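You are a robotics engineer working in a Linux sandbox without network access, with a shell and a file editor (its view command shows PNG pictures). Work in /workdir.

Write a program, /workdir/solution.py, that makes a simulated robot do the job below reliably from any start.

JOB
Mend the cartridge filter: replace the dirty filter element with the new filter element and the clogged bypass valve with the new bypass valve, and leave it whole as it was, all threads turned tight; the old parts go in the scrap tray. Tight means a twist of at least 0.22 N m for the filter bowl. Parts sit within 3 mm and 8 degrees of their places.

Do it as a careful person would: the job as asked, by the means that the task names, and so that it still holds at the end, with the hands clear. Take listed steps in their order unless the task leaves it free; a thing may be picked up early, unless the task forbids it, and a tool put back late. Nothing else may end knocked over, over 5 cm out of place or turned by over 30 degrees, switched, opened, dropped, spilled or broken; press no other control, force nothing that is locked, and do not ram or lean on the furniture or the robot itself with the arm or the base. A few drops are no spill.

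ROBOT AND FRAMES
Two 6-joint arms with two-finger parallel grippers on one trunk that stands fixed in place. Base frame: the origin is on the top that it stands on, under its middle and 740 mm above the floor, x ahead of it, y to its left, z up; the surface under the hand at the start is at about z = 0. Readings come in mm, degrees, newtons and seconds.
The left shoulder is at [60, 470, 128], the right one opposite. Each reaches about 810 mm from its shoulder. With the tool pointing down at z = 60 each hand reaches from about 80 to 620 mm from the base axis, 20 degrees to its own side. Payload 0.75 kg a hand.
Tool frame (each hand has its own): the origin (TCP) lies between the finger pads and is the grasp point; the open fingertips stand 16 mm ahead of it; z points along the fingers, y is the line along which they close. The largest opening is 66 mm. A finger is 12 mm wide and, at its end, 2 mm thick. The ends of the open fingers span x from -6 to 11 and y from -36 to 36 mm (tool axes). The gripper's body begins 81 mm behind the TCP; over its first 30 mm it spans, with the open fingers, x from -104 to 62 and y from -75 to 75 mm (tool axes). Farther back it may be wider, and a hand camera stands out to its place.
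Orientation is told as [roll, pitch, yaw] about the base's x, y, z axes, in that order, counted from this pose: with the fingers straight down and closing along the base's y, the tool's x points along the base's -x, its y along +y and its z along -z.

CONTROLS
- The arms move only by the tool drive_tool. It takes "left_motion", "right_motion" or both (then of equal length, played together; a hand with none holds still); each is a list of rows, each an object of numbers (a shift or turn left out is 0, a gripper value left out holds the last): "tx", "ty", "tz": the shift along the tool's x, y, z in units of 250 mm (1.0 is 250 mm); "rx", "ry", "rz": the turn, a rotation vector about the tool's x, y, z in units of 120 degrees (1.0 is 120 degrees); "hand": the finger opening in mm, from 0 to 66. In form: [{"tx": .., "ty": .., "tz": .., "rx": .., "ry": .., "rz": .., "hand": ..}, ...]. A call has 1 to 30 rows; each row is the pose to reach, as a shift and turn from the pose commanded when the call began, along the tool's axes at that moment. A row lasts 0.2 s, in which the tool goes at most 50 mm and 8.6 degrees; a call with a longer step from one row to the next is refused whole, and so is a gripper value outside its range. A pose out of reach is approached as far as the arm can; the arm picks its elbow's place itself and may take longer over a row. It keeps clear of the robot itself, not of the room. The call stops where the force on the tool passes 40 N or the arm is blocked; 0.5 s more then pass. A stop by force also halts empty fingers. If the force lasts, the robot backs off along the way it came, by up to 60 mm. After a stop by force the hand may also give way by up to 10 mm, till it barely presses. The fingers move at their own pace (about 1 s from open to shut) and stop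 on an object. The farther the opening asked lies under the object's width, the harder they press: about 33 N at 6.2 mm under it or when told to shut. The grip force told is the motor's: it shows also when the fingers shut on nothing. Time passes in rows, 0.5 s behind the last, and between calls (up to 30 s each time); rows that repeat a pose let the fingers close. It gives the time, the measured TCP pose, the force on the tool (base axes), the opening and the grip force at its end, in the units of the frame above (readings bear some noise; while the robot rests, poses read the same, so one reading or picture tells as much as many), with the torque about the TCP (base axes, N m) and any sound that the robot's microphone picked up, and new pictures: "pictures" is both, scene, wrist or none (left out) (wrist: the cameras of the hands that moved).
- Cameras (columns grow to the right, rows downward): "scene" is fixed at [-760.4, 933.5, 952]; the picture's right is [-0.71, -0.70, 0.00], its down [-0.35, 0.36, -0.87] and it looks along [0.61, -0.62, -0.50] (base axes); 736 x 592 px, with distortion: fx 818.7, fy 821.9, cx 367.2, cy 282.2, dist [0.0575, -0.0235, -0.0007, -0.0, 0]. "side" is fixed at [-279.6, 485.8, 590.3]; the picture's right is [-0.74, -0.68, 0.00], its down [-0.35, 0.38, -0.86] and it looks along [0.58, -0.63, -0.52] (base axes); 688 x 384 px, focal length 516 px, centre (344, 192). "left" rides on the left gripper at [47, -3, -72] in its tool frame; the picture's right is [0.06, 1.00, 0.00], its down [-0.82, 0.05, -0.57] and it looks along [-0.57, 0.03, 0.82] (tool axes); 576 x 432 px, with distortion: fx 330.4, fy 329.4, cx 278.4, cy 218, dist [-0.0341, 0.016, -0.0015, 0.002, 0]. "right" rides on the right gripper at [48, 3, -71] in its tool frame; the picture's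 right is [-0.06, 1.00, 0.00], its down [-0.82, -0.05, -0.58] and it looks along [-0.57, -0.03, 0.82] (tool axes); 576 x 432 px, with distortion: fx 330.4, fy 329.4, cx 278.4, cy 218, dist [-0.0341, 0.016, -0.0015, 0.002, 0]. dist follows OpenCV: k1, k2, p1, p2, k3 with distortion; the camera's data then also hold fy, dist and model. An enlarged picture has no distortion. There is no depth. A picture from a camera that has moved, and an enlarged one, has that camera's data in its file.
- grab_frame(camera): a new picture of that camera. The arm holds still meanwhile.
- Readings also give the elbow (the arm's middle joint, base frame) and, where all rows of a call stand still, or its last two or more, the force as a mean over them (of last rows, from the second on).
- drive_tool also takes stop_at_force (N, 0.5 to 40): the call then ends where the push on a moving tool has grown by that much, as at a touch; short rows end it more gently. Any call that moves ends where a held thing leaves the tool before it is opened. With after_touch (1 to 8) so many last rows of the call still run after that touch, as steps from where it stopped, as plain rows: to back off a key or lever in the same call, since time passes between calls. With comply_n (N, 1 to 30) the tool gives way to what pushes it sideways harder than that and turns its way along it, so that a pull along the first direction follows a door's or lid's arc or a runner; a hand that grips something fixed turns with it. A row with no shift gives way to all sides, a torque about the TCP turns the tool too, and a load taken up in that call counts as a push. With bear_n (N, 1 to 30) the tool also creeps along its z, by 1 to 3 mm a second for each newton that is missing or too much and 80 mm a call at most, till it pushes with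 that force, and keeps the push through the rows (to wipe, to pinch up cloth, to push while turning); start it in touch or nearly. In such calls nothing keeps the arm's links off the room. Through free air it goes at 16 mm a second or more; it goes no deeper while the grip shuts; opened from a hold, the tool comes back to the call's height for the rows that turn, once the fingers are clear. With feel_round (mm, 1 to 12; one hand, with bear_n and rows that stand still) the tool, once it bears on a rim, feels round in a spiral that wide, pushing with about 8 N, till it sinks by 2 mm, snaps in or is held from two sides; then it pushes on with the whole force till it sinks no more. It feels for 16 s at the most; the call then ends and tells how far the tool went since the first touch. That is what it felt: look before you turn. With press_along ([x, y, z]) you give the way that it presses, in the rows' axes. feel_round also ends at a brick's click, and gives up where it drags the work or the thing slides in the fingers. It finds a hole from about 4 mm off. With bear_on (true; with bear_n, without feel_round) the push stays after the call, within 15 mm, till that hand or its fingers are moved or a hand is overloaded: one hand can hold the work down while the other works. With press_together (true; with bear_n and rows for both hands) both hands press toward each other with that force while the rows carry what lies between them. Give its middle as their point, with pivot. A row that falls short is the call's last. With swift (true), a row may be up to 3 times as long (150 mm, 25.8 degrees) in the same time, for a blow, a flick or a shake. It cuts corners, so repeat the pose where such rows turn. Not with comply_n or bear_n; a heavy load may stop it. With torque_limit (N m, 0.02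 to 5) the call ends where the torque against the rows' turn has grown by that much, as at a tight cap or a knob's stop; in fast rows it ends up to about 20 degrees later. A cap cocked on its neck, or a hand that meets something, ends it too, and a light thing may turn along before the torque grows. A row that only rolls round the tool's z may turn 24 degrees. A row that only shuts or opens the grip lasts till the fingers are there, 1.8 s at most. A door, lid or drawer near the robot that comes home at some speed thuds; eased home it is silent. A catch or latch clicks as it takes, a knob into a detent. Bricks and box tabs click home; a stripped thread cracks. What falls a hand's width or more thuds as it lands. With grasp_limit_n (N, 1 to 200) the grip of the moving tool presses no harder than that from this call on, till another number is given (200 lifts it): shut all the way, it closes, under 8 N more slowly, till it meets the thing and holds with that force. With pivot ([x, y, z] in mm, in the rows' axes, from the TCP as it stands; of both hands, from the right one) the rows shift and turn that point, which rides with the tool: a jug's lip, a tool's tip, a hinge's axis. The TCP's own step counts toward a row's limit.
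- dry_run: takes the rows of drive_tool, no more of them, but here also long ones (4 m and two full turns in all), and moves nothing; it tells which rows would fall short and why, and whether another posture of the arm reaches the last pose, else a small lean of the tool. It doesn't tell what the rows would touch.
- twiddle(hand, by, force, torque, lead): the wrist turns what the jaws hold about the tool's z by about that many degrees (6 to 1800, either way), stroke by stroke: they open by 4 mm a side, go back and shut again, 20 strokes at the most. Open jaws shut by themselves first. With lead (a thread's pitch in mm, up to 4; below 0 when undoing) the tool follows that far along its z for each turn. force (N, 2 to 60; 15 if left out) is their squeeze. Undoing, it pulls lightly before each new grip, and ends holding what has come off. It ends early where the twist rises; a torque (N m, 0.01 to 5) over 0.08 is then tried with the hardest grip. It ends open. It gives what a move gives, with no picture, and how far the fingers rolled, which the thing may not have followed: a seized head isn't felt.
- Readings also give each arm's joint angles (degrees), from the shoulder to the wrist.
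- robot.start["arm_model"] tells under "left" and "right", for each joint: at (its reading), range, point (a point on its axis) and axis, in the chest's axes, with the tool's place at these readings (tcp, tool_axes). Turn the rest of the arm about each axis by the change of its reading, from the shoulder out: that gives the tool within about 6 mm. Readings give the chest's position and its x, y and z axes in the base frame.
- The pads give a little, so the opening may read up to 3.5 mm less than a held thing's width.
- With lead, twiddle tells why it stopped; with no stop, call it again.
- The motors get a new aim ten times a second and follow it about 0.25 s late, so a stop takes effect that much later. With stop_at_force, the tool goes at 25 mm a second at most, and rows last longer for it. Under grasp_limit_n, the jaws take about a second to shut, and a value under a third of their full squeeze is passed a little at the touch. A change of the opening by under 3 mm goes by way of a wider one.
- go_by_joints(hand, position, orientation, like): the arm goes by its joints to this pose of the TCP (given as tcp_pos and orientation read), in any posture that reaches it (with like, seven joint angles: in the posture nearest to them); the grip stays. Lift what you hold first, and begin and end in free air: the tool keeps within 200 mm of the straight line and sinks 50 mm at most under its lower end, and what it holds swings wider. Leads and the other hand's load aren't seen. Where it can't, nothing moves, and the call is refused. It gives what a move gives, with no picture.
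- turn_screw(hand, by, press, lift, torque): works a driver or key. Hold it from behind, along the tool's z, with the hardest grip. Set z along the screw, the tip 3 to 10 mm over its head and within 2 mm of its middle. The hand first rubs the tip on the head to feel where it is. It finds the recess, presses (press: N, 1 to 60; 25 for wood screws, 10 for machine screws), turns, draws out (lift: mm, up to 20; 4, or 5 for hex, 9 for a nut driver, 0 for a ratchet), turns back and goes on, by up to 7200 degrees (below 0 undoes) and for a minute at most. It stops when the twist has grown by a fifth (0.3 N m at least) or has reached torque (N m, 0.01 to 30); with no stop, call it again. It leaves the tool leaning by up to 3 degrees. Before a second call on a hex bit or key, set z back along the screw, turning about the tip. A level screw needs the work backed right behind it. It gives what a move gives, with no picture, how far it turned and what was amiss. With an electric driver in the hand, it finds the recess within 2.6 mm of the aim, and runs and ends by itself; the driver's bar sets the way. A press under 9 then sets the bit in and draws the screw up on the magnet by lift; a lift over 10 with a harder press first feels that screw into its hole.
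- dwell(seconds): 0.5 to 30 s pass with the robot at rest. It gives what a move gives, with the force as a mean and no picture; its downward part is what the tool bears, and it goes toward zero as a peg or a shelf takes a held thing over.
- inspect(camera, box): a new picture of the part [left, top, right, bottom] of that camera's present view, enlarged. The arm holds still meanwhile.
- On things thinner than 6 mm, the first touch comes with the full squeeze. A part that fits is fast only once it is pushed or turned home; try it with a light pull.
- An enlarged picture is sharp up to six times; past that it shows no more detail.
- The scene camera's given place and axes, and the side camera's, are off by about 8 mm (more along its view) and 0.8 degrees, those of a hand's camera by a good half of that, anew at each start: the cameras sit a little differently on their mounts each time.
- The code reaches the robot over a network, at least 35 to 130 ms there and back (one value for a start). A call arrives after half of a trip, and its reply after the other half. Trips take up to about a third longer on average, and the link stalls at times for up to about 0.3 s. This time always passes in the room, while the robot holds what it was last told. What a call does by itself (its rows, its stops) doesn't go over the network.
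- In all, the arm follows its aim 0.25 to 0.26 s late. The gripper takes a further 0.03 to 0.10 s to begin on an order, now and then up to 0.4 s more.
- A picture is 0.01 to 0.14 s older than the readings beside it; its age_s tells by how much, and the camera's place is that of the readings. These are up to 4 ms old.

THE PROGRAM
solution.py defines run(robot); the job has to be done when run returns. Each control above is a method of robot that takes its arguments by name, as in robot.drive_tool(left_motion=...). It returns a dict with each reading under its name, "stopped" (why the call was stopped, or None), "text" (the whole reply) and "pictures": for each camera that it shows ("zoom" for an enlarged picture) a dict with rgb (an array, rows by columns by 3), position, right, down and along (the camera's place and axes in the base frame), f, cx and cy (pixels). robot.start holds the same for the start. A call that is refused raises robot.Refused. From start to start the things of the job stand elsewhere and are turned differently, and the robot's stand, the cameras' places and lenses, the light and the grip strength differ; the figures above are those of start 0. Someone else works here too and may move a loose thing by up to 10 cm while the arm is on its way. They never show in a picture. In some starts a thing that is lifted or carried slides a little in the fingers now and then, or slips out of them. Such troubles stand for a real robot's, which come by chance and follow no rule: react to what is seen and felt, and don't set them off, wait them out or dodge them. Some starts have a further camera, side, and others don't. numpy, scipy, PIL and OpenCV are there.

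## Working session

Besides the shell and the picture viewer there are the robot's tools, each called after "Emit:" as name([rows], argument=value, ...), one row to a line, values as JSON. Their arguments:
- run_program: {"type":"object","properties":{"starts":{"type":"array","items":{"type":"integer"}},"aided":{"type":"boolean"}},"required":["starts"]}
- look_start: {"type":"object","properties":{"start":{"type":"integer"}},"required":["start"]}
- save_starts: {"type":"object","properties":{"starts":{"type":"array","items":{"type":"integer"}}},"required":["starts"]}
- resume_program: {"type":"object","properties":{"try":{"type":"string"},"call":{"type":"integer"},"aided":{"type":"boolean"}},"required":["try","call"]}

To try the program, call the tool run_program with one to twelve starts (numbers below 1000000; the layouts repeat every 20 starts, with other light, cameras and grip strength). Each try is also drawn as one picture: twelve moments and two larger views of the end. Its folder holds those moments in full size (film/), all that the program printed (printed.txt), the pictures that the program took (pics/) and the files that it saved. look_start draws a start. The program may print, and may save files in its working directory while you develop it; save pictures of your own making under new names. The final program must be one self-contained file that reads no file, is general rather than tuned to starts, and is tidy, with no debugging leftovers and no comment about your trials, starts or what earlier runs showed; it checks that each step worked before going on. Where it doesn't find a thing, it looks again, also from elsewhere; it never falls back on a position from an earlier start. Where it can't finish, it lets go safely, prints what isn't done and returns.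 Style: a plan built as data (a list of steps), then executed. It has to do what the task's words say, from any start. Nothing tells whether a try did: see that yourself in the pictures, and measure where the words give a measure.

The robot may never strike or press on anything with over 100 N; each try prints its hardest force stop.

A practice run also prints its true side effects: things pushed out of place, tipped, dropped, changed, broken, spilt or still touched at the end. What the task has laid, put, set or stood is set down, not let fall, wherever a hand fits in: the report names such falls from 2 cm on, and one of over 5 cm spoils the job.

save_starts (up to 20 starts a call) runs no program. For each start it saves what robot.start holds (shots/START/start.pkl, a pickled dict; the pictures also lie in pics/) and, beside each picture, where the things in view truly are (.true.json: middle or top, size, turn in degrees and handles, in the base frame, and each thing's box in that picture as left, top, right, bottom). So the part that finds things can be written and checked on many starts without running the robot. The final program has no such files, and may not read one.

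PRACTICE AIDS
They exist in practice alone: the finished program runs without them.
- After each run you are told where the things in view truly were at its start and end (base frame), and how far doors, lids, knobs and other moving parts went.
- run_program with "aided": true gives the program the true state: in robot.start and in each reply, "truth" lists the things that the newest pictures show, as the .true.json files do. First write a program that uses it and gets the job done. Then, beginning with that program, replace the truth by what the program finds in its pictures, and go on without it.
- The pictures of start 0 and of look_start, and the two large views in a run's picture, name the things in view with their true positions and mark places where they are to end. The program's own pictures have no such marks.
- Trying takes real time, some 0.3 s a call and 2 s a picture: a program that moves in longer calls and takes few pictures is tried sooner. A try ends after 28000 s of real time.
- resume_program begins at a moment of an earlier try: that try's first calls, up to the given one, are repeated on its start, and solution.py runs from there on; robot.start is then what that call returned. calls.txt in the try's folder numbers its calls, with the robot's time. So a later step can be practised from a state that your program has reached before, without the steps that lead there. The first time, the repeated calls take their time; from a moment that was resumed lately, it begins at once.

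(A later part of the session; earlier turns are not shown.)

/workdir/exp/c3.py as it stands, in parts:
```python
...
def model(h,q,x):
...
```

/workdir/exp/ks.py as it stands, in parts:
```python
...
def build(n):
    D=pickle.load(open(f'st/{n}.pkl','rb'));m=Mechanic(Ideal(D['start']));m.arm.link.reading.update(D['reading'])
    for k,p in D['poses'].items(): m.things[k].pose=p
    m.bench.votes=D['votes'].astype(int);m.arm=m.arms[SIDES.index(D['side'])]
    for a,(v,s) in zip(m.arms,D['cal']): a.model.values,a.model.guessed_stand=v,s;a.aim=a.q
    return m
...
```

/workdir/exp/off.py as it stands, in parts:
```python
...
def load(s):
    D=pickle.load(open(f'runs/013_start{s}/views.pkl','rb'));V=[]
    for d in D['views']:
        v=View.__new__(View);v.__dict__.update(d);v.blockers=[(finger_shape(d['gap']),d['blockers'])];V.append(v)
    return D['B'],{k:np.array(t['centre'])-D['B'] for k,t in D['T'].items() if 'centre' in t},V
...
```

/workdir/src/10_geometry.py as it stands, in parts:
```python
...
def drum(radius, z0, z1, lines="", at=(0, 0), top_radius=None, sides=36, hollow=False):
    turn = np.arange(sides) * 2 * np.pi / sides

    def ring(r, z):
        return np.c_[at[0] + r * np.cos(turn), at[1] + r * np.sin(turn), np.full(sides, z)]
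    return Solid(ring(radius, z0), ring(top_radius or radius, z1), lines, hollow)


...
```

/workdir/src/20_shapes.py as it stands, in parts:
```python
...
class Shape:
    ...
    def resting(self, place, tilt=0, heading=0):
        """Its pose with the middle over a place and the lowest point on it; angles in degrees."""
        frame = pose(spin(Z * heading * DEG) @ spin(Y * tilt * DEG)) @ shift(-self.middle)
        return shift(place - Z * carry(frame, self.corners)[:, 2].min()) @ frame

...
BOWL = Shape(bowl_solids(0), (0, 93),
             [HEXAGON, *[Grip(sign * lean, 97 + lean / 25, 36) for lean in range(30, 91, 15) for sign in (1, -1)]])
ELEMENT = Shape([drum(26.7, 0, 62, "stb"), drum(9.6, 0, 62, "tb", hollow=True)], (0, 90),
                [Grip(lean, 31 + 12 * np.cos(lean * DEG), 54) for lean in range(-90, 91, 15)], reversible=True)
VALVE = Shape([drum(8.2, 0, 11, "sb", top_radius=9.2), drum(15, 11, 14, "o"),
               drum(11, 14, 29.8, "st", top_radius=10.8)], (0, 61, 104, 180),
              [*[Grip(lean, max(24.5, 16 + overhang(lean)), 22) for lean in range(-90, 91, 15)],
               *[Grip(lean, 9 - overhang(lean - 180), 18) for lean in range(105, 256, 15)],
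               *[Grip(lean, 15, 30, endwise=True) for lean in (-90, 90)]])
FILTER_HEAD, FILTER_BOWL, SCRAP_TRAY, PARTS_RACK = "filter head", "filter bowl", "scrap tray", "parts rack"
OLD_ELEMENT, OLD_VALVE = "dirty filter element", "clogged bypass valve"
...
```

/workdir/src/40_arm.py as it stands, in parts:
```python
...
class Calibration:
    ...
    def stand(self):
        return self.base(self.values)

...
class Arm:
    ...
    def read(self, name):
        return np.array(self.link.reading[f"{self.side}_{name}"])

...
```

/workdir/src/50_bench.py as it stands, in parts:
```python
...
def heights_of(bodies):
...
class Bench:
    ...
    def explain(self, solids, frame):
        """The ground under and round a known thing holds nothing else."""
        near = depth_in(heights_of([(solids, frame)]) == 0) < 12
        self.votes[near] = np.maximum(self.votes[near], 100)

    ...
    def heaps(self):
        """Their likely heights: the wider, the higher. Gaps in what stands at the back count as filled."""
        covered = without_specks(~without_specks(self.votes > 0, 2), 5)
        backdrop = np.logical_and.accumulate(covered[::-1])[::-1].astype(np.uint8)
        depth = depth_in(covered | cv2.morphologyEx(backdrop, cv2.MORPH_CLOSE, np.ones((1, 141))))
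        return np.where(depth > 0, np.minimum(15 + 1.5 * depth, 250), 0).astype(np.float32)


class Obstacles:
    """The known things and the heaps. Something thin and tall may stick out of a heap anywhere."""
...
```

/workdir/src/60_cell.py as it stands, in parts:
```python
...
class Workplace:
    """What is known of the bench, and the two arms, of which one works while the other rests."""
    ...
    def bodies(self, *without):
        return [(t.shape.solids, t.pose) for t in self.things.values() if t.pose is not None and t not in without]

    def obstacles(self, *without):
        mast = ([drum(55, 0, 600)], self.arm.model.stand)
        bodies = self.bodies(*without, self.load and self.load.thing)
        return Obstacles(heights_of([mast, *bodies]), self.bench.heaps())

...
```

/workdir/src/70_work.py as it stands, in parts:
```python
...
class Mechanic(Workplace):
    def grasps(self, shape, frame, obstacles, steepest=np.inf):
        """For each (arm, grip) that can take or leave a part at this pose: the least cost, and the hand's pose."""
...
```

```bash
cd /workdir; for s in 5049 5101 5106; do echo == $s; grep -n -A14 "FORCED DROP" runs/044_start$s/dbg.txt | cut -c1-190 | tr -s ' ' | head -40; done; tail -5 runs/044_start5049/dbg.txt
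```

```text
== 5049
26:[142] FORCED DROP filter bowl at [-87.3 131.6 194.2]
27-[142] TROUBLE the held thing left the tool (forced) ['bring', 'make_leg', 'set_down', '_hv', 'hover', 'travel', 'go']
28-[146] search filter bowl ['0.46 [-49. -71. 41.] 97', '0.29 [-32. 290. 34.] 93']
29-[146] search filter bowl ['0.26 [-70. 264. 54.] 138']
30-[150] search filter bowl ['0.46 [117. 109. 42.] 94', '0.32 [ -39. -128. 33.] 99']
31-[150] search filter bowl ['0.32 [ -39. -128. 33.] 99']
32-[155] search filter bowl ['0.47 [ 38. -68. 41.] 91', '0.38 [ 32. -14. 68.] 97']
33-[155] search filter bowl ['0.78 [130. 133. 56.] 66', '0.63 [ 5. 266. 48.] 138']
34-[155] examine filter bowl left False [0.1] best 0.78 [-121.8 113.1 52. ] tilt 0 ERR [-250.8 -19.9 -4. ] truetilt 66
35-[155] examine filter bowl left False [0.1] best 0.78 [-121.8 113.1 52. ] tilt 0 ERR [-250.8 -19.9 -4. ] truetilt 66
36-[155] examine filter bowl left False [0.1] best 0.78 [-121.8 113.1 52. ] tilt 0 ERR [-250.8 -19.9 -4. ] truetilt 66
37-[157] search filter bowl ['0.32 [-75. 227. 70.] 92', '0.30 [-32. 292. 32.] 94']
38-[159] search filter bowl ['0.77 [147. 159. 63.] 96', '0.46 [ -58. -112. 58.] 91']
39-[163] search filter bowl ['0.75 [ 20. 290. 39.] 95', '0.42 [149. 134. 43.] 94']
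40-[167] search filter bowl ['0.39 [149. 120. 41.] 92', '0.11 [ 6. 313. 36.] 92']
== 5101
51:[230] FORCED DROP new filter element at [ 7.2 -5.7 169.3]
52-[230] TROUBLE the held thing left the tool (forced) ['bring', 'make_leg', 'insert', '_hv', 'hover', 'travel', 'go']
53-[234] search new filter element ['0.93 [121. -77. 30.] 1', '0.92 [121. -77. 30.] 1']
54-[239] examine new filter element left True [0.98] best 0.98 [120.4 -75.9 31. ] tilt 0 ERR [0.4 0.1 0. ] truetilt 180
55-[239] examine new filter element left True [0.98] best 0.98 [120.4 -75.9 31. ] tilt 0 ERR [0.4 0.1 0. ] truetilt 180
56-[239] leg new filter element left 0 [121.1 -76.5 52. ] z[-0. -0.] -> [ 0.5 -0.9 78. ] z[0. 0.] Seat 26.0
57-[248] pinch [120.8 -75.9 52.5] z[-0. -0.] 52.8 seen 0.94 [-3.3 3.8 -0.4]
58-[253] hold [ 0.2 -0.4 0.8 0.3 -0.5 0. ] [ -1.8 0. 127. ] tilt 1 ERR [0.2 1. 0. ] truetilt 180 was [ 0.7 1.2 -0.7] truetilt 180
59-[263] let_go [ 1.2 -0.4 78. ] z[-0.3 0.1] [-1.9 0.7 13.6] Mz 0.06 52.8
60-[270] examine new filter element left True [0.93] best 0.93 [ 0.2 -0.6 57. ] tilt 0 ERR [0.2 0.4 0. ] truetilt 180
61-[270] STEP bring ('new bypass valve',) t 585.1 real 590
62-[274] examine new bypass valve left True [0.83] best 0.83 [-102.9 -45.3 14.9] tilt 0 ERR [ 0.1 0.7 -0.1] truetilt 0
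63-[274] leg new bypass valve left 0 [-101.9 -45.2 33.5] z[-0. 0.] -> [ 0.5 -0.9 110.5] z[0. 0.] Seat 77
64-[280] pinch [-101.5 -46.1 33.4] z[ 0.3 -0.5] 20.5 seen 0.87 [-0.3 -2.4 0.1]
65-[285] hold [ 0.5 -0.2 0.2 0. -0.3 -0. ] [ 0.4 -0.7 126.6] tilt 1 ERR [ 0.4 0.3 -0.4] truetilt 1 was [ 0.3 0.7 -0.6] truetilt 1
--
73:[312] FORCED DROP filter bowl at [-141.9 103.9 268.8]
74-[312] TROUBLE the held thing left the tool (forced) ['bring', 'make_leg', 'insert', '_hv', 'hover', 'travel', 'go']
75-[316] search filter bowl ['0.47 [ -45. -109. 61.] 90', '0.39 [-26. 263. 36.] 94']
76-[316] search filter bowl ['0.60 [-55. 259. 60.] 123', '0.58 [-172. 194. 56.] 48']
77-[320] search filter bowl ['0.40 [-31. -64. 42.] 92', '0.24 [-180. 187. 40.] 95']
78-[320] search filter bowl ['0.54 [-167. 192. 64.] 46', '0.07 [-171. 265. 79.] 46']
79-[324] search filter bowl ['0.40 [-18. -55. 38.] 90', '0.27 [-158. 173. 39.] 94']
80-[324] examine filter bowl left True [0.62] best 0.62 [-166.9 191.9 63.6] tilt 47 ERR [0.1 1.9 1.6] truetilt 49
81-[324] examine filter bowl left True [0.62] best 0.62 [-166.9 191.9 63.6] tilt 47 ERR [0.1 1.9 1.6] truetilt 49
82-[324] examine filter bowl left True [0.62] best 0.62 [-166.9 191.9 63.6] tilt 47 ERR [0.1 1.9 1.6] truetilt 49
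83-[324] leg filter bowl left 30 [-176. 226.5 103.8] z[ 4.4 -16.6] -> [-211.4 71.3 105.5] z[-24.8 14.3] Surface 0
84-[332] >> drive_tool None ["left hand out of reach, approached as far as the arm can: row 6 (row 6: the arm would meet the robot's body; short by 5.0 mm and 0.0 degrees)"]
85-[334] >> drive_tool None ["left hand out of reach, approached as far as the arm can: row 1 (row 1: the arm would meet the robot's body; short by 4.0 mm and 1.0 degrees)"]
86-[335] >> drive_tool None ["left hand out of reach, approached as far as the arm can: row 2 (row 2: the arm would meet the robot's body; short by 5.0 mm and 1.0 degrees)"]
87-[336] >> drive_tool None ["left hand out of reach, approached as far as the arm can: row 2 (row 2: the arm would meet the robot's body; short by 4.0 mm and 0.0 degrees)"]
== 5106
35:[161] FORCED DROP clogged bypass valve at [ -8.2 65.9 176.7]
36-[161] TROUBLE the held thing left the tool (forced) ['bring', 'make_leg', 'set_down', '_hv', 'hover', 'travel', 'go']
37-[165] examine scrap tray right True [0.97] best 0.97 [ 11. 145. 14.7] tilt 0 ERR [ 1. -0. -0.3] truetilt 0
38-[170] search clogged bypass valve ['0.62 [-3. 57. 14.] 114', '0.21 [-17. 195. 15.] 62']
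39-[176] search clogged bypass valve ['0.75 [-13. -5. 81.] 64', '0.54 [-4. 57. 19.] 108']
40-[176] examine clogged bypass valve right True [0.66] best 0.75 [-2.9 56.8 18.4] tilt 117 ERR [ 0.1 -0.2 1.4] truetilt 126
41-[176] examine clogged bypass valve right True [0.66] best 0.75 [-2.9 56.8 18.4] tilt 117 ERR [ 0.1 -0.2 1.4] truetilt 126
42-[176] leg clogged bypass valve left 105 [ 8.5 49.9 33.2] z[-15.2 -24.8] -> [-175.4 184. 26.9] z[ 1. -0.] Surface 0
43-[182] TROUBLE the clogged bypass valve has moved ['run', 'run', 'attempt', 'bring', 'make_leg', 'pick']
44-[186] examine scrap tray left True [0.96] best 0.96 [ 10. 143. 14.7] tilt 0 ERR [ 0. -2. -0.3] truetilt 0
45-[190] search clogged bypass valve ['0.47 [-2. 58. 14.] 105', '0.25 [-12. 80. 21.] 61']
46-[190] search clogged bypass valve ['0.70 [-3. 58. 18.] 124', '0.21 [ 6. 80. 23.] 63']
47-[190] examine clogged bypass valve left True [0.46] best 0.7 [-3.2 58. 18. ] tilt 124 ERR [-0.2 1. 1. ] truetilt 126
48-[190] TROUBLE no hand can take the clogged bypass valve from where it is to where it has to go ['run', 'attempt', 'bring', 'make_leg', 'next_leg']
49-[194] examine scrap tray left True [0.97] best 0.97 [ 10.2 143.1 14.7] tilt 0 ERR [ 0.2 -1.9 -0.3] truetilt 0
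--
78:[313] FORCED DROP dirty filter element at [ -1.9 31.7 185.8]
79-[313] TROUBLE the held thing left the tool (forced) ['bring', 'make_leg', 'set_down', '_hv', 'hover', 'travel', 'go']
80-[317] examine scrap tray left True [0.94] best 0.94 [ 12. 143.3 14.7] tilt 0 ERR [ 2. -1.7 -0.3] truetilt 0
81-[321] search dirty filter element ['0.46 [ 17. 19. 103.] 90', '0.22 [ 21. 287. 27.] 92']
82-[321] search dirty filter element ['0.67 [-18. 251. 49.] 73', '0.49 [ -21. -107. 33.] 74']
83-[325] search dirty filter element ['0.58 [-243. 52. 24.] 90', '0.25 [-251. 49. 24.] 92']
84-[329] search dirty filter element ['0.50 [ -57. -114. 41.] 87', '0.48 [-237. 54. 27.] 90']
85-[329] search dirty filter element ['0.74 [ -56. -116. 47.] 48', '0.69 [-240. 54. 26.] 90']
86-[329] examine dirty filter element left True [0.39] best 0.74 [-239.8 53.8 26.2] tilt 90 ERR [-0.8 0.8 0.2] truetilt 90
87-[329] examine dirty filter element left True [0.39] best 0.74 [-239.8 53.8 26.2] tilt 90 ERR [-0.8 0.8 0.2] truetilt 90
88-[329] examine dirty filter element left True [0.39] best 0.74 [-239.8 53.8 26.2] tilt 90 ERR [-0.8 0.8 0.2] truetilt 90
89-[329] TROUBLE no hand can take the dirty filter element from where it is to where it has to go ['run', 'attempt', 'bring', 'make_leg', 'next_leg']
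90-[334] examine scrap tray left True [0.89] best 0.89 [ 12.5 143.5 14.7] tilt 0 ERR [ 2.5 -1.5 -0.3] truetilt 0
91-[341] search dirty filter element ['0.66 [-240. 54. 27.] 90', '0.66 [-240. 54. 27.] 90']
92-[341] examine dirty filter element left True [0.66] best 0.66 [-239.6 54. 27.1] tilt 90 ERR [-0.6 1. 1.1] truetilt 90
  File "solution.py", line 1798, in f
    if _time.time()-_T0>3000: raise RuntimeError('dev cap')
                              ^^^^^^^^^^^^^^^^^^^^^^^^^^^^^
RuntimeError: dev cap
```

View /workdir/runs/044_start5049/film.png

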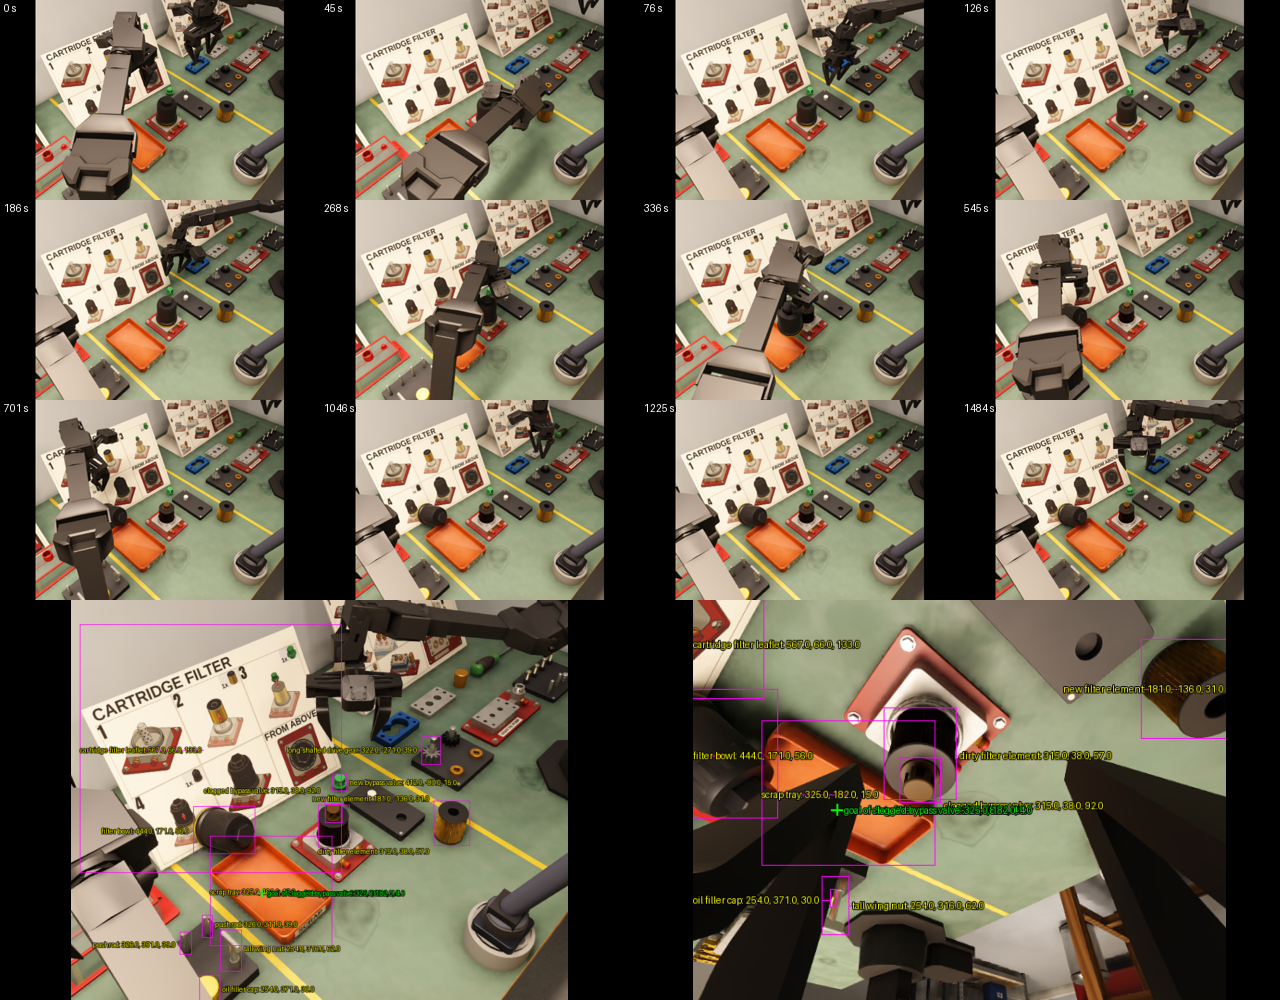

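```bash
cd /workdir; cat exp/x5.py; cat exp/ks.py; ls st; sed -n 88,120p runs/044_start5101/dbg.txt | cut -c1-200 | tr -s ' '; sed -n 40,70p runs/044_start5049/dbg.txt | cut -c1-150 | tr -s ' '
```

```text
exec(open('exp/rp.py').read())
d=sys.argv[1];prepare(d);_TXT=open('/dev/null','w');OUT={}
def _keep(v,m):
    OUT[len(_LOG)-1]=dict(v={k:x for k,x in v.__dict__.items() if k not in('blockers','edge_maps','tones')},tool=v.blockers[0][1],gap=m.arm.gap,T={n:_true(m,n) for n in m.things},side=m.arm.side,
      poses={n:t.pose for n,t in m.things.items()},open=m.things[FILTER_HEAD].shape is HEAD)
_wrap(Workplace,'snap',None,_keep)
m=replay(d,int(sys.argv[2]));pickle.dump(OUT,open(d+'/views.pkl','wb'))
pickle.dump(dict(start=m.arm.link.robot.start,reading={k:v for k,v in m.arm.link.reading.items() if k!='pictures'},poses={n:t.pose for n,t in m.things.items()},votes=m.bench.votes.astype(np.int16),side=m.arm.side,cal=[(a.model.values,getattr(a.model,'guessed_stand',a.model.stand)) for a in m.arms]),open(f'st/{d.split("start")[1]}.pkl','wb'))
# kinematic stand-in: ideal robot and ideal vision on a saved state
import glob,pickle,sys,time
exec(compile(''.join(open(f).read() for f in sorted(glob.glob('src/*.py'))),'sol','exec'))
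np.set_printoptions(precision=0,suppress=True,linewidth=200)
def ps(T): return f'{T[:3,3]} z{T[:3,2]*57.3} x{T[:3,0]*57.3}'
class Ideal:
    class Refused(Exception): pass
    def __init__(s,st): s.start=st
def build(n):
    D=pickle.load(open(f'st/{n}.pkl','rb'));m=Mechanic(Ideal(D['start']));m.arm.link.reading.update(D['reading'])
    for k,p in D['poses'].items(): m.things[k].pose=p
    m.bench.votes=D['votes'].astype(int);m.arm=m.arms[SIDES.index(D['side'])]
    for a,(v,s) in zip(m.arms,D['cal']): a.model.values,a.model.guessed_stand=v,s;a.aim=a.q
    return m
def idealise(m,verbose=True):
    G=globals();worst={}
    def drive(a,aims,hand=None,**o):
        R=a.link.reading
        if hand is not None: R[f'{a.side}_finger_gap']=max(hand,m.w) if hand==0 else hand
        for q in aims:
            q=q+a.sag(q)
            if not a.linkage.allows(q,True): worst['range '+sys._getframe(4).f_code.co_name]=(q/DEG).round()
        a.aim=aims[-1]
        t=a.linkage.tool(getattr(a,'goal',None) if getattr(a,'goal',None) is not None else aims[-1]+a.sag(aims[-1]));a.goal=None
        R[f'{a.side}_tcp_pos']=t[:3,3];R[f'{a.side}_orientation']=Rotation.from_matrix(t[:3,:3]@POINTING_DOWN).as_euler('xyz',degrees=True)
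    Arm.drive=drive
    if not hasattr(Arm,'_f'): Arm._f=Arm.follow;Mechanic._n=Mechanic.next_leg
    def follow(a,path,**o): a.goal=path[-1];return a._f(path,**o)
    Arm.follow=follow
    def snap(s):
        v=copy.copy(s.arm.view);s.arm.place_view(v,s.arm.q);return v
    Workplace.snap=snap;Workplace.settled=lambda s,t,v,f,g:f
    G['refine']=lambda t,v,f,o:(1,f);G['likeness']=lambda *a:1;G['fit_edges']=lambda v,s,f,*a:Fit(f,1)
    Mechanic.check_hold=lambda s:None
    def spot(s,t,f): s.look_at(carry(f,t.shape.middle)*(1,1,0),60)
    Mechanic.check_spot=spot
    def pinch(s,t,g): m.w=g[2]-1.5;s.arm.grip(0)
    Mechanic.pinch=pinch
    def nl(s,t,g):
        t0=time.time();r=s._n(t,g);f=r[3]@inverse(r[1].pose)
        sl=lambda T:round(angle_between(T[:3,2],-Z)/DEG) if T is not None else '-'
        if verbose or abs(r[1][0])>30 or (r[4] is ON_BENCH and t.shape is not BOWL): print('  ',t.name,r[0].side,r[1][0],'slant',sl(r[2]),sl(r[3]),'to',f[:3,3],'tilt',round(tilt_of(f)/DEG),f'{time.time()-t0:.0f}s')
        return r
    Mechanic.next_leg=nl
    return worst
def play(m,steps,verbose=True):
    w=idealise(m,verbose)
    for words,act,*a in steps:
        try: act(m,*a)
        except Trouble as e:
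            import traceback;print('  FAIL',words,e,[f.name for f in traceback.extract_tb(e.__traceback__)]);break
    if w: print('  ',w)
1.pkl
10.pkl
11.pkl
125.pkl
127.pkl
129.pkl
132.pkl
4.pkl
5017.pkl
5019.pkl
5045.pkl
5049.pkl
7016.pkl
cal_102.pkl
cal_103.pkl
cal_105.pkl
cal_106.pkl
cal_107.pkl
cal_108.pkl
cal_109.pkl
cal_112.pkl
cal_113.pkl
cal_114.pkl
cal_115.pkl
cal_116.pkl
cal_117.pkl
cal_118.pkl
cal_119.pkl
cal_120.pkl
cal_121.pkl
cal_123.pkl
cal_126.pkl
cal_127.pkl
cal_128.pkl
cal_129.pkl
cal_130.pkl
cases.pkl
[337] >> drive_tool None ["left hand out of reach, approached as far as the arm can: row 2 (row 2: the arm would meet the robot's body; short by 3.0 mm and 0.0 degrees)"]
[338] >> drive_tool None ["left hand out of reach, approached as far as the arm can: row 2 (row 2: the arm would meet the robot's body; short by 4.0 mm and 0.0 degrees)"]
[340] TROUBLE the fingers missed the filter bowl ['attempt', 'bring', 'make_leg', 'pick', 'pinch']
[340] let_go [-173.3 233.4 111.6] z[ 3.7 -16.9] [ 1.9 1. -2.5] Mz 0.02 0.0
[347] search filter bowl ['0.67 [-166. 179. 36.] 94', '0.22 [-186. 273. 36.] 93']
[351] search filter bowl ['0.66 [-167. 179. 34.] 95', '0.06 [-237. 271. 48.] 2']
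[351] examine filter bowl left True [0.68] best 0.68 [-166.3 178.5 35.5] tilt 94 ERR [-0.3 1.5 -0.5] truetilt 94
[351] examine filter bowl left True [0.68] best 0.68 [-166.3 178.5 35.5] tilt 94 ERR [-0.3 1.5 -0.5] truetilt 94
[351] leg filter bowl left 90 [-172.3 226.3 40.3] z[-27.3 -9.3] -> [-176.1 65.9 42.5] z[-2.1 -2.1] Surface 0
[355] >> drive_tool None ["left hand out of reach, approached as far as the arm can: row 3 (row 3: the arm would meet the robot's body; short by 4.0 mm and 0.0 degrees)"]
[356] >> drive_tool None ["left hand out of reach, approached as far as the arm can: row 1 (row 1: the arm would meet the robot's body; short by 5.0 mm and 1.0 degrees)"]
[356] TROUBLE the left hand fell short ['attempt', 'bring', 'make_leg', 'pick', 'travel', 'go']
[362] search filter bowl ['0.65 [-166. 178. 35.] 93', '0.18 [-167. 270. 37.] 95']
[362] examine filter bowl left True [0.65] best 0.65 [-166.1 178.4 35.4] tilt 93 ERR [-0.1 1.4 -0.6] truetilt 94
[362] leg filter bowl left 90 [-172.3 226.2 40.3] z[-27.3 -9.2] -> [-176.1 65.9 42.5] z[-2.1 -2.1] Surface 0
[368] >> drive_tool None ["left hand out of reach, approached as far as the arm can: row 1 (row 1: the arm would meet the robot's body; short by 12.0 mm and 1.0 degrees)"]
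[369] >> drive_tool None ["left hand out of reach, approached as far as the arm can: row 2 (row 2: the arm would meet the robot's body; short by 6.0 mm and 0.0 degrees)"]
[369] TROUBLE the left hand fell short ['run', 'attempt', 'bring', 'make_leg', 'pick', 'go']
[371] TROUBLE the left hand fell short ['bring', 'locate', 'examine', 'look_at', 'travel', 'go']
[375] search filter bowl ['0.58 [-167. 181. 35.] 94', '0.18 [-167. 270. 36.] 96']
[375] examine filter bowl left True [0.67] best 0.67 [-166. 178. 34.9] tilt 94 ERR [ 0. 1. -1.1] truetilt 94
[375] TROUBLE no hand can take the filter bowl from where it is to where it has to go ['run', 'attempt', 'bring', 'make_leg', 'next_leg']
[379] search filter bowl ['0.54 [-166. 180. 35.] 94', '0.35 [-62. 280. 35.] 92']
[379] examine filter bowl left True [0.67] best 0.67 [-165.9 177.8 34.6] tilt 95 ERR [ 0.1 0.8 -1.4] truetilt 94
[379] TROUBLE no hand can take the filter bowl from where it is to where it has to go ['run', 'attempt', 'bring', 'make_leg', 'next_leg']
[383] search filter bowl ['0.61 [-166. 178. 35.] 95', '0.33 [-62. 280. 36.] 91']
[383] examine filter bowl left True [0.61] best 0.61 [-166. 177.8 34.7] tilt 95 ERR [ 0. 0.8 -1.3] truetilt 94
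[383] TROUBLE no hand can take the filter bowl from where it is to where it has to go ['run', 'attempt', 'bring', 'make_leg', 'next_leg']
[383] STEP set_load_aside () t 920.6 real 1246
[383] STEP stand_clear () t 920.6 real 1246
[167] search filter bowl ['0.39 [149. 120. 41.] 92', '0.11 [ 6. 313. 36.] 92']
[167] search filter bowl ['0.64 [123. 135. 60.] 63', '0.13 [ 20. 332. 54.] 90']
[171] search filter bowl ['0.38 [-20. 332. 39.] 95', '0.34 [-23. 404. 37.] 90']
[171] search filter bowl ['0.53 [126. 133. 57.] 62']
[171] examine filter bowl left False [0.51] best 0.87 [-121.8 113.1 52. ] tilt 0 ERR [-250.8 -19.9 -4. ] truetilt 66
[171] examine filter bowl left False [0.51] best 0.87 [-121.8 113.1 52. ] tilt 0 ERR [-250.8 -19.9 -4. ] truetilt 66
[171] examine filter bowl left False [0.51] best 0.87 [-121.8 113.1 52. ] tilt 0 ERR [-250.8 -19.9 -4. ] truetilt 66
[176] search filter bowl ['0.58 [ -9. -125. 34.] 92', '0.21 [ -56. -326. 34.] 93']
[181] search filter bowl ['0.30 [ 46. -125. 33.] 94', '0.23 [ -27. -126. 33.] 92']
[181] search filter bowl ['0.23 [ -27. -126. 33.] 92']
[181] examine filter bowl left False [0.25] best 0.42 [-121.8 113.1 52. ] tilt 0 ERR [-250.8 -19.9 -4. ] truetilt 66
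[181] examine filter bowl left False [0.25] best 0.42 [-121.8 113.1 52. ] tilt 0 ERR [-250.8 -19.9 -4. ] truetilt 66
[183] search filter bowl ['0.39 [-30. 284. 26.] 96', '0.24 [-10. 377. 39.] 95']
[187] search filter bowl ['0.46 [145. 105. 63.] 90', '0.41 [140. 53. 40.] 93']
[187] search filter bowl ['0.27 [-34. 280. 50.] 77', '0.26 [-189. 358. 64.] 47']
[192] search filter bowl ['0.69 [ 29. -107. 38.] 96', '0.46 [ 7. 325. 40.] 90']
[197] search filter bowl ['0.40 [135. 146. 43.] 95', '0.39 [137. 150. 39.] 93']
[197] search filter bowl ['0.36 [ -6. -133. 61.] 61']
[197] examine filter bowl left False [0.04] best 0.4 [-121.8 113.1 52. ] tilt 0 ERR [-250.8 -19.9 -4. ] truetilt 66
[197] examine filter bowl left False [0.04] best 0.4 [-121.8 113.1 52. ] tilt 0 ERR [-250.8 -19.9 -4. ] truetilt 66
[197] examine filter bowl left False [0.04] best 0.4 [-121.8 113.1 52. ] tilt 0 ERR [-250.8 -19.9 -4. ] truetilt 66
[199] search filter bowl ['0.42 [-335. -58. 56.] 1', '0.02 [-413. 28. 37.] 93']
[199] TROUBLE there is no clear way for the left hand ['attempt', 'bring', 'locate', 'examine', 'look_at', 'travel']
[199] examine filter bowl left False [] best 0 [-121.8 113.1 52. ] tilt 0 ERR [-250.8 -19.9 -4. ] truetilt 66
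[201] search filter bowl ['0.60 [246. 47. 40.] 92', '0.34 [169. 133. 38.] 91']
[205] search filter bowl ['0.46 [128. 137. 43.] 86', '0.29 [214. 59. 36.] 94']
[205] search filter bowl ['0.50 [151. 126. 68.] 44', '0.36 [224. -1. 47.] 121']
[209] search filter bowl ['0.37 [-16. -82. 34.] 96', '0.36 [156. 135. 39.] 91']
[209] search filter bowl ['0.51 [126. 129. 50.] 74']
[214] search filter bowl ['0.50 [ 39. -65. 42.] 91', '0.48 [ 2. 268. 41.] 91']
[214] search filter bowl ['0.53 [124. 132. 61.] 62', '0.36 [ -3. 266. 45.] 106']
```

```bash
cd /workdir; export OMP_NUM_THREADS=1; cat exp/rp.py | head -40; grep -n "body" runs/04[0-4]_*/dbg.txt | cut -c1-160 | awk -F: '{print $1}' | uniq -c; timeout 560 python3 exp/x5.py runs/044_start5106 150 2>&1 | tail -3; ls -la st/5106.pkl
```

```text
# replay a logged run offline: exec(open('exp/rp.py').read()); m=replay('runs/014_start0', upto)
import glob,pickle,sys,time,os
REPLAY=True
def _src(d,own):
    if own: return open(d+'/solution.py').read()
    return ''.join(open(f).read() for f in sorted(glob.glob('src/*.py'))+['exp/dev.py','exp/hooks.py'])
class End(BaseException): pass
class Fake:
    class Refused(Exception): pass
    def __init__(s,d,upto):
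        s.L=pickle.load(open(d+'/log.pkl','rb'));s.i=0;s.upto=min(upto,len(s.L)-1);s.start=s.un(s.L[0][2])
    def un(s,r):
        import cv2
        r=dict(r);r['pictures']={c:{k:(v if k!='rgb' else cv2.imdecode(v,1)[...,::-1]) for k,v in p.items()} for c,p in r['pictures'].items()};return r
    def __getattr__(s,n):
        def f(**k):
            s.i+=1
            if s.i>s.upto: raise End()
            if s.L[s.i][0]!=n: print('diverged at',s.i);raise End()
            return s.un(s.L[s.i][2])
        return f
VIEWS={}
def prepare(d,own=True):
    exec(compile(_src(d,own),'sol','exec'),globals())
    _wrap(Workplace,'snap',None,lambda r,m:VIEWS.__setitem__(len(_LOG)-1,r))
def replay(d,upto=10**6):
    try: run(Fake(d,upto))
    except End: pass
    return _M[0]
def crop(v,P,half,size=170,img=None):
    c=v.project(P);h=v.f*half/length(P-v.eye);k=size/2/h
    return cv2.warpAffine(v.rgb if img is None else img,np.array([[k,0,size/2-k*c[0]],[0,k,size/2-k*c[1]]]),(size,size),flags=cv2.INTER_CUBIC)
def over(v,solids,frame,P,half,size=300,others=(),gain=1):
    c=v.project(P);h=v.f*half/length(P-v.eye);k=size/2/h;im=crop(v,P,half,size)
    if gain!=1: im=(255*(im/255.)**(1/gain)).astype(np.uint8)
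    pts,nm=v.edges_of(solids,frame,others)
    if len(pts):
        px=v.project(carry(frame,pts));q,cl=v.nearest_edges(px,nm,2)
        for p,e,c_ in zip(px,q,cl):
            ok=abs(((p-e)**2).sum())<1 and c_>0.05
     10 runs/044_start5101/dbg.txt
-rw-r--r-- 1 agent agent 4299227 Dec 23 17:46 st/5106.pkl
```

```bash
cd /workdir; export OMP_NUM_THREADS=1; cat > exp/m1.py <<'E'
exec(open('exp/ks.py').read())
m=build(5106)
m.things[FILTER_BOWL].pose=BOWL.resting(np.array([-172,-198,0.]))
m.things[OLD_VALVE].pose=VALVE.resting(np.array([40,144,4.]))
th=m.things[OLD_ELEMENT]
def ob(self,*without):
    mast=([drum(50,0,90),drum(25,90,600)],self.arm.model.stand)
    return Obstacles(heights_of([mast,*self.bodies(*without,self.load and self.load.thing)]),self.bench.heaps())
print(m.arm.model.stand[:3,3])
for k in (0,1):
  if k: Workplace.obstacles=ob
  for h in (90,75,0):
    th.pose=ELEMENT.resting(np.array([-239.8,53.8,0.]),90,h);m.bench.explain(ELEMENT.solids,th.pose)
    g=m.grasps(ELEMENT,th.pose,m.obstacles(th));print(k,h,[(a.side,gr.lean,round(c,1)) for (a,gr),(c,t) in g.items()])
E
python3 exp/m1.py
```

```text
[-306.   58.    1.]
0 90 []
0 75 []
0 0 [('right', -60, np.float64(9.8)), ('right', 45, np.float64(4.0)), ('left', 45, np.float64(4.0))]
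1 90 []
1 75 []
1 0 [('right', -75, np.float64(17.3)), ('left', -75, np.float64(9.1)), ('left', -60, np.float64(2.1)), ('right', -60, np.float64(2.1)), ('right', 45, np.float64(3.4)), ('left', 45, np.float64(3.5)), ('left', 75, np.float64(11.1))]
```

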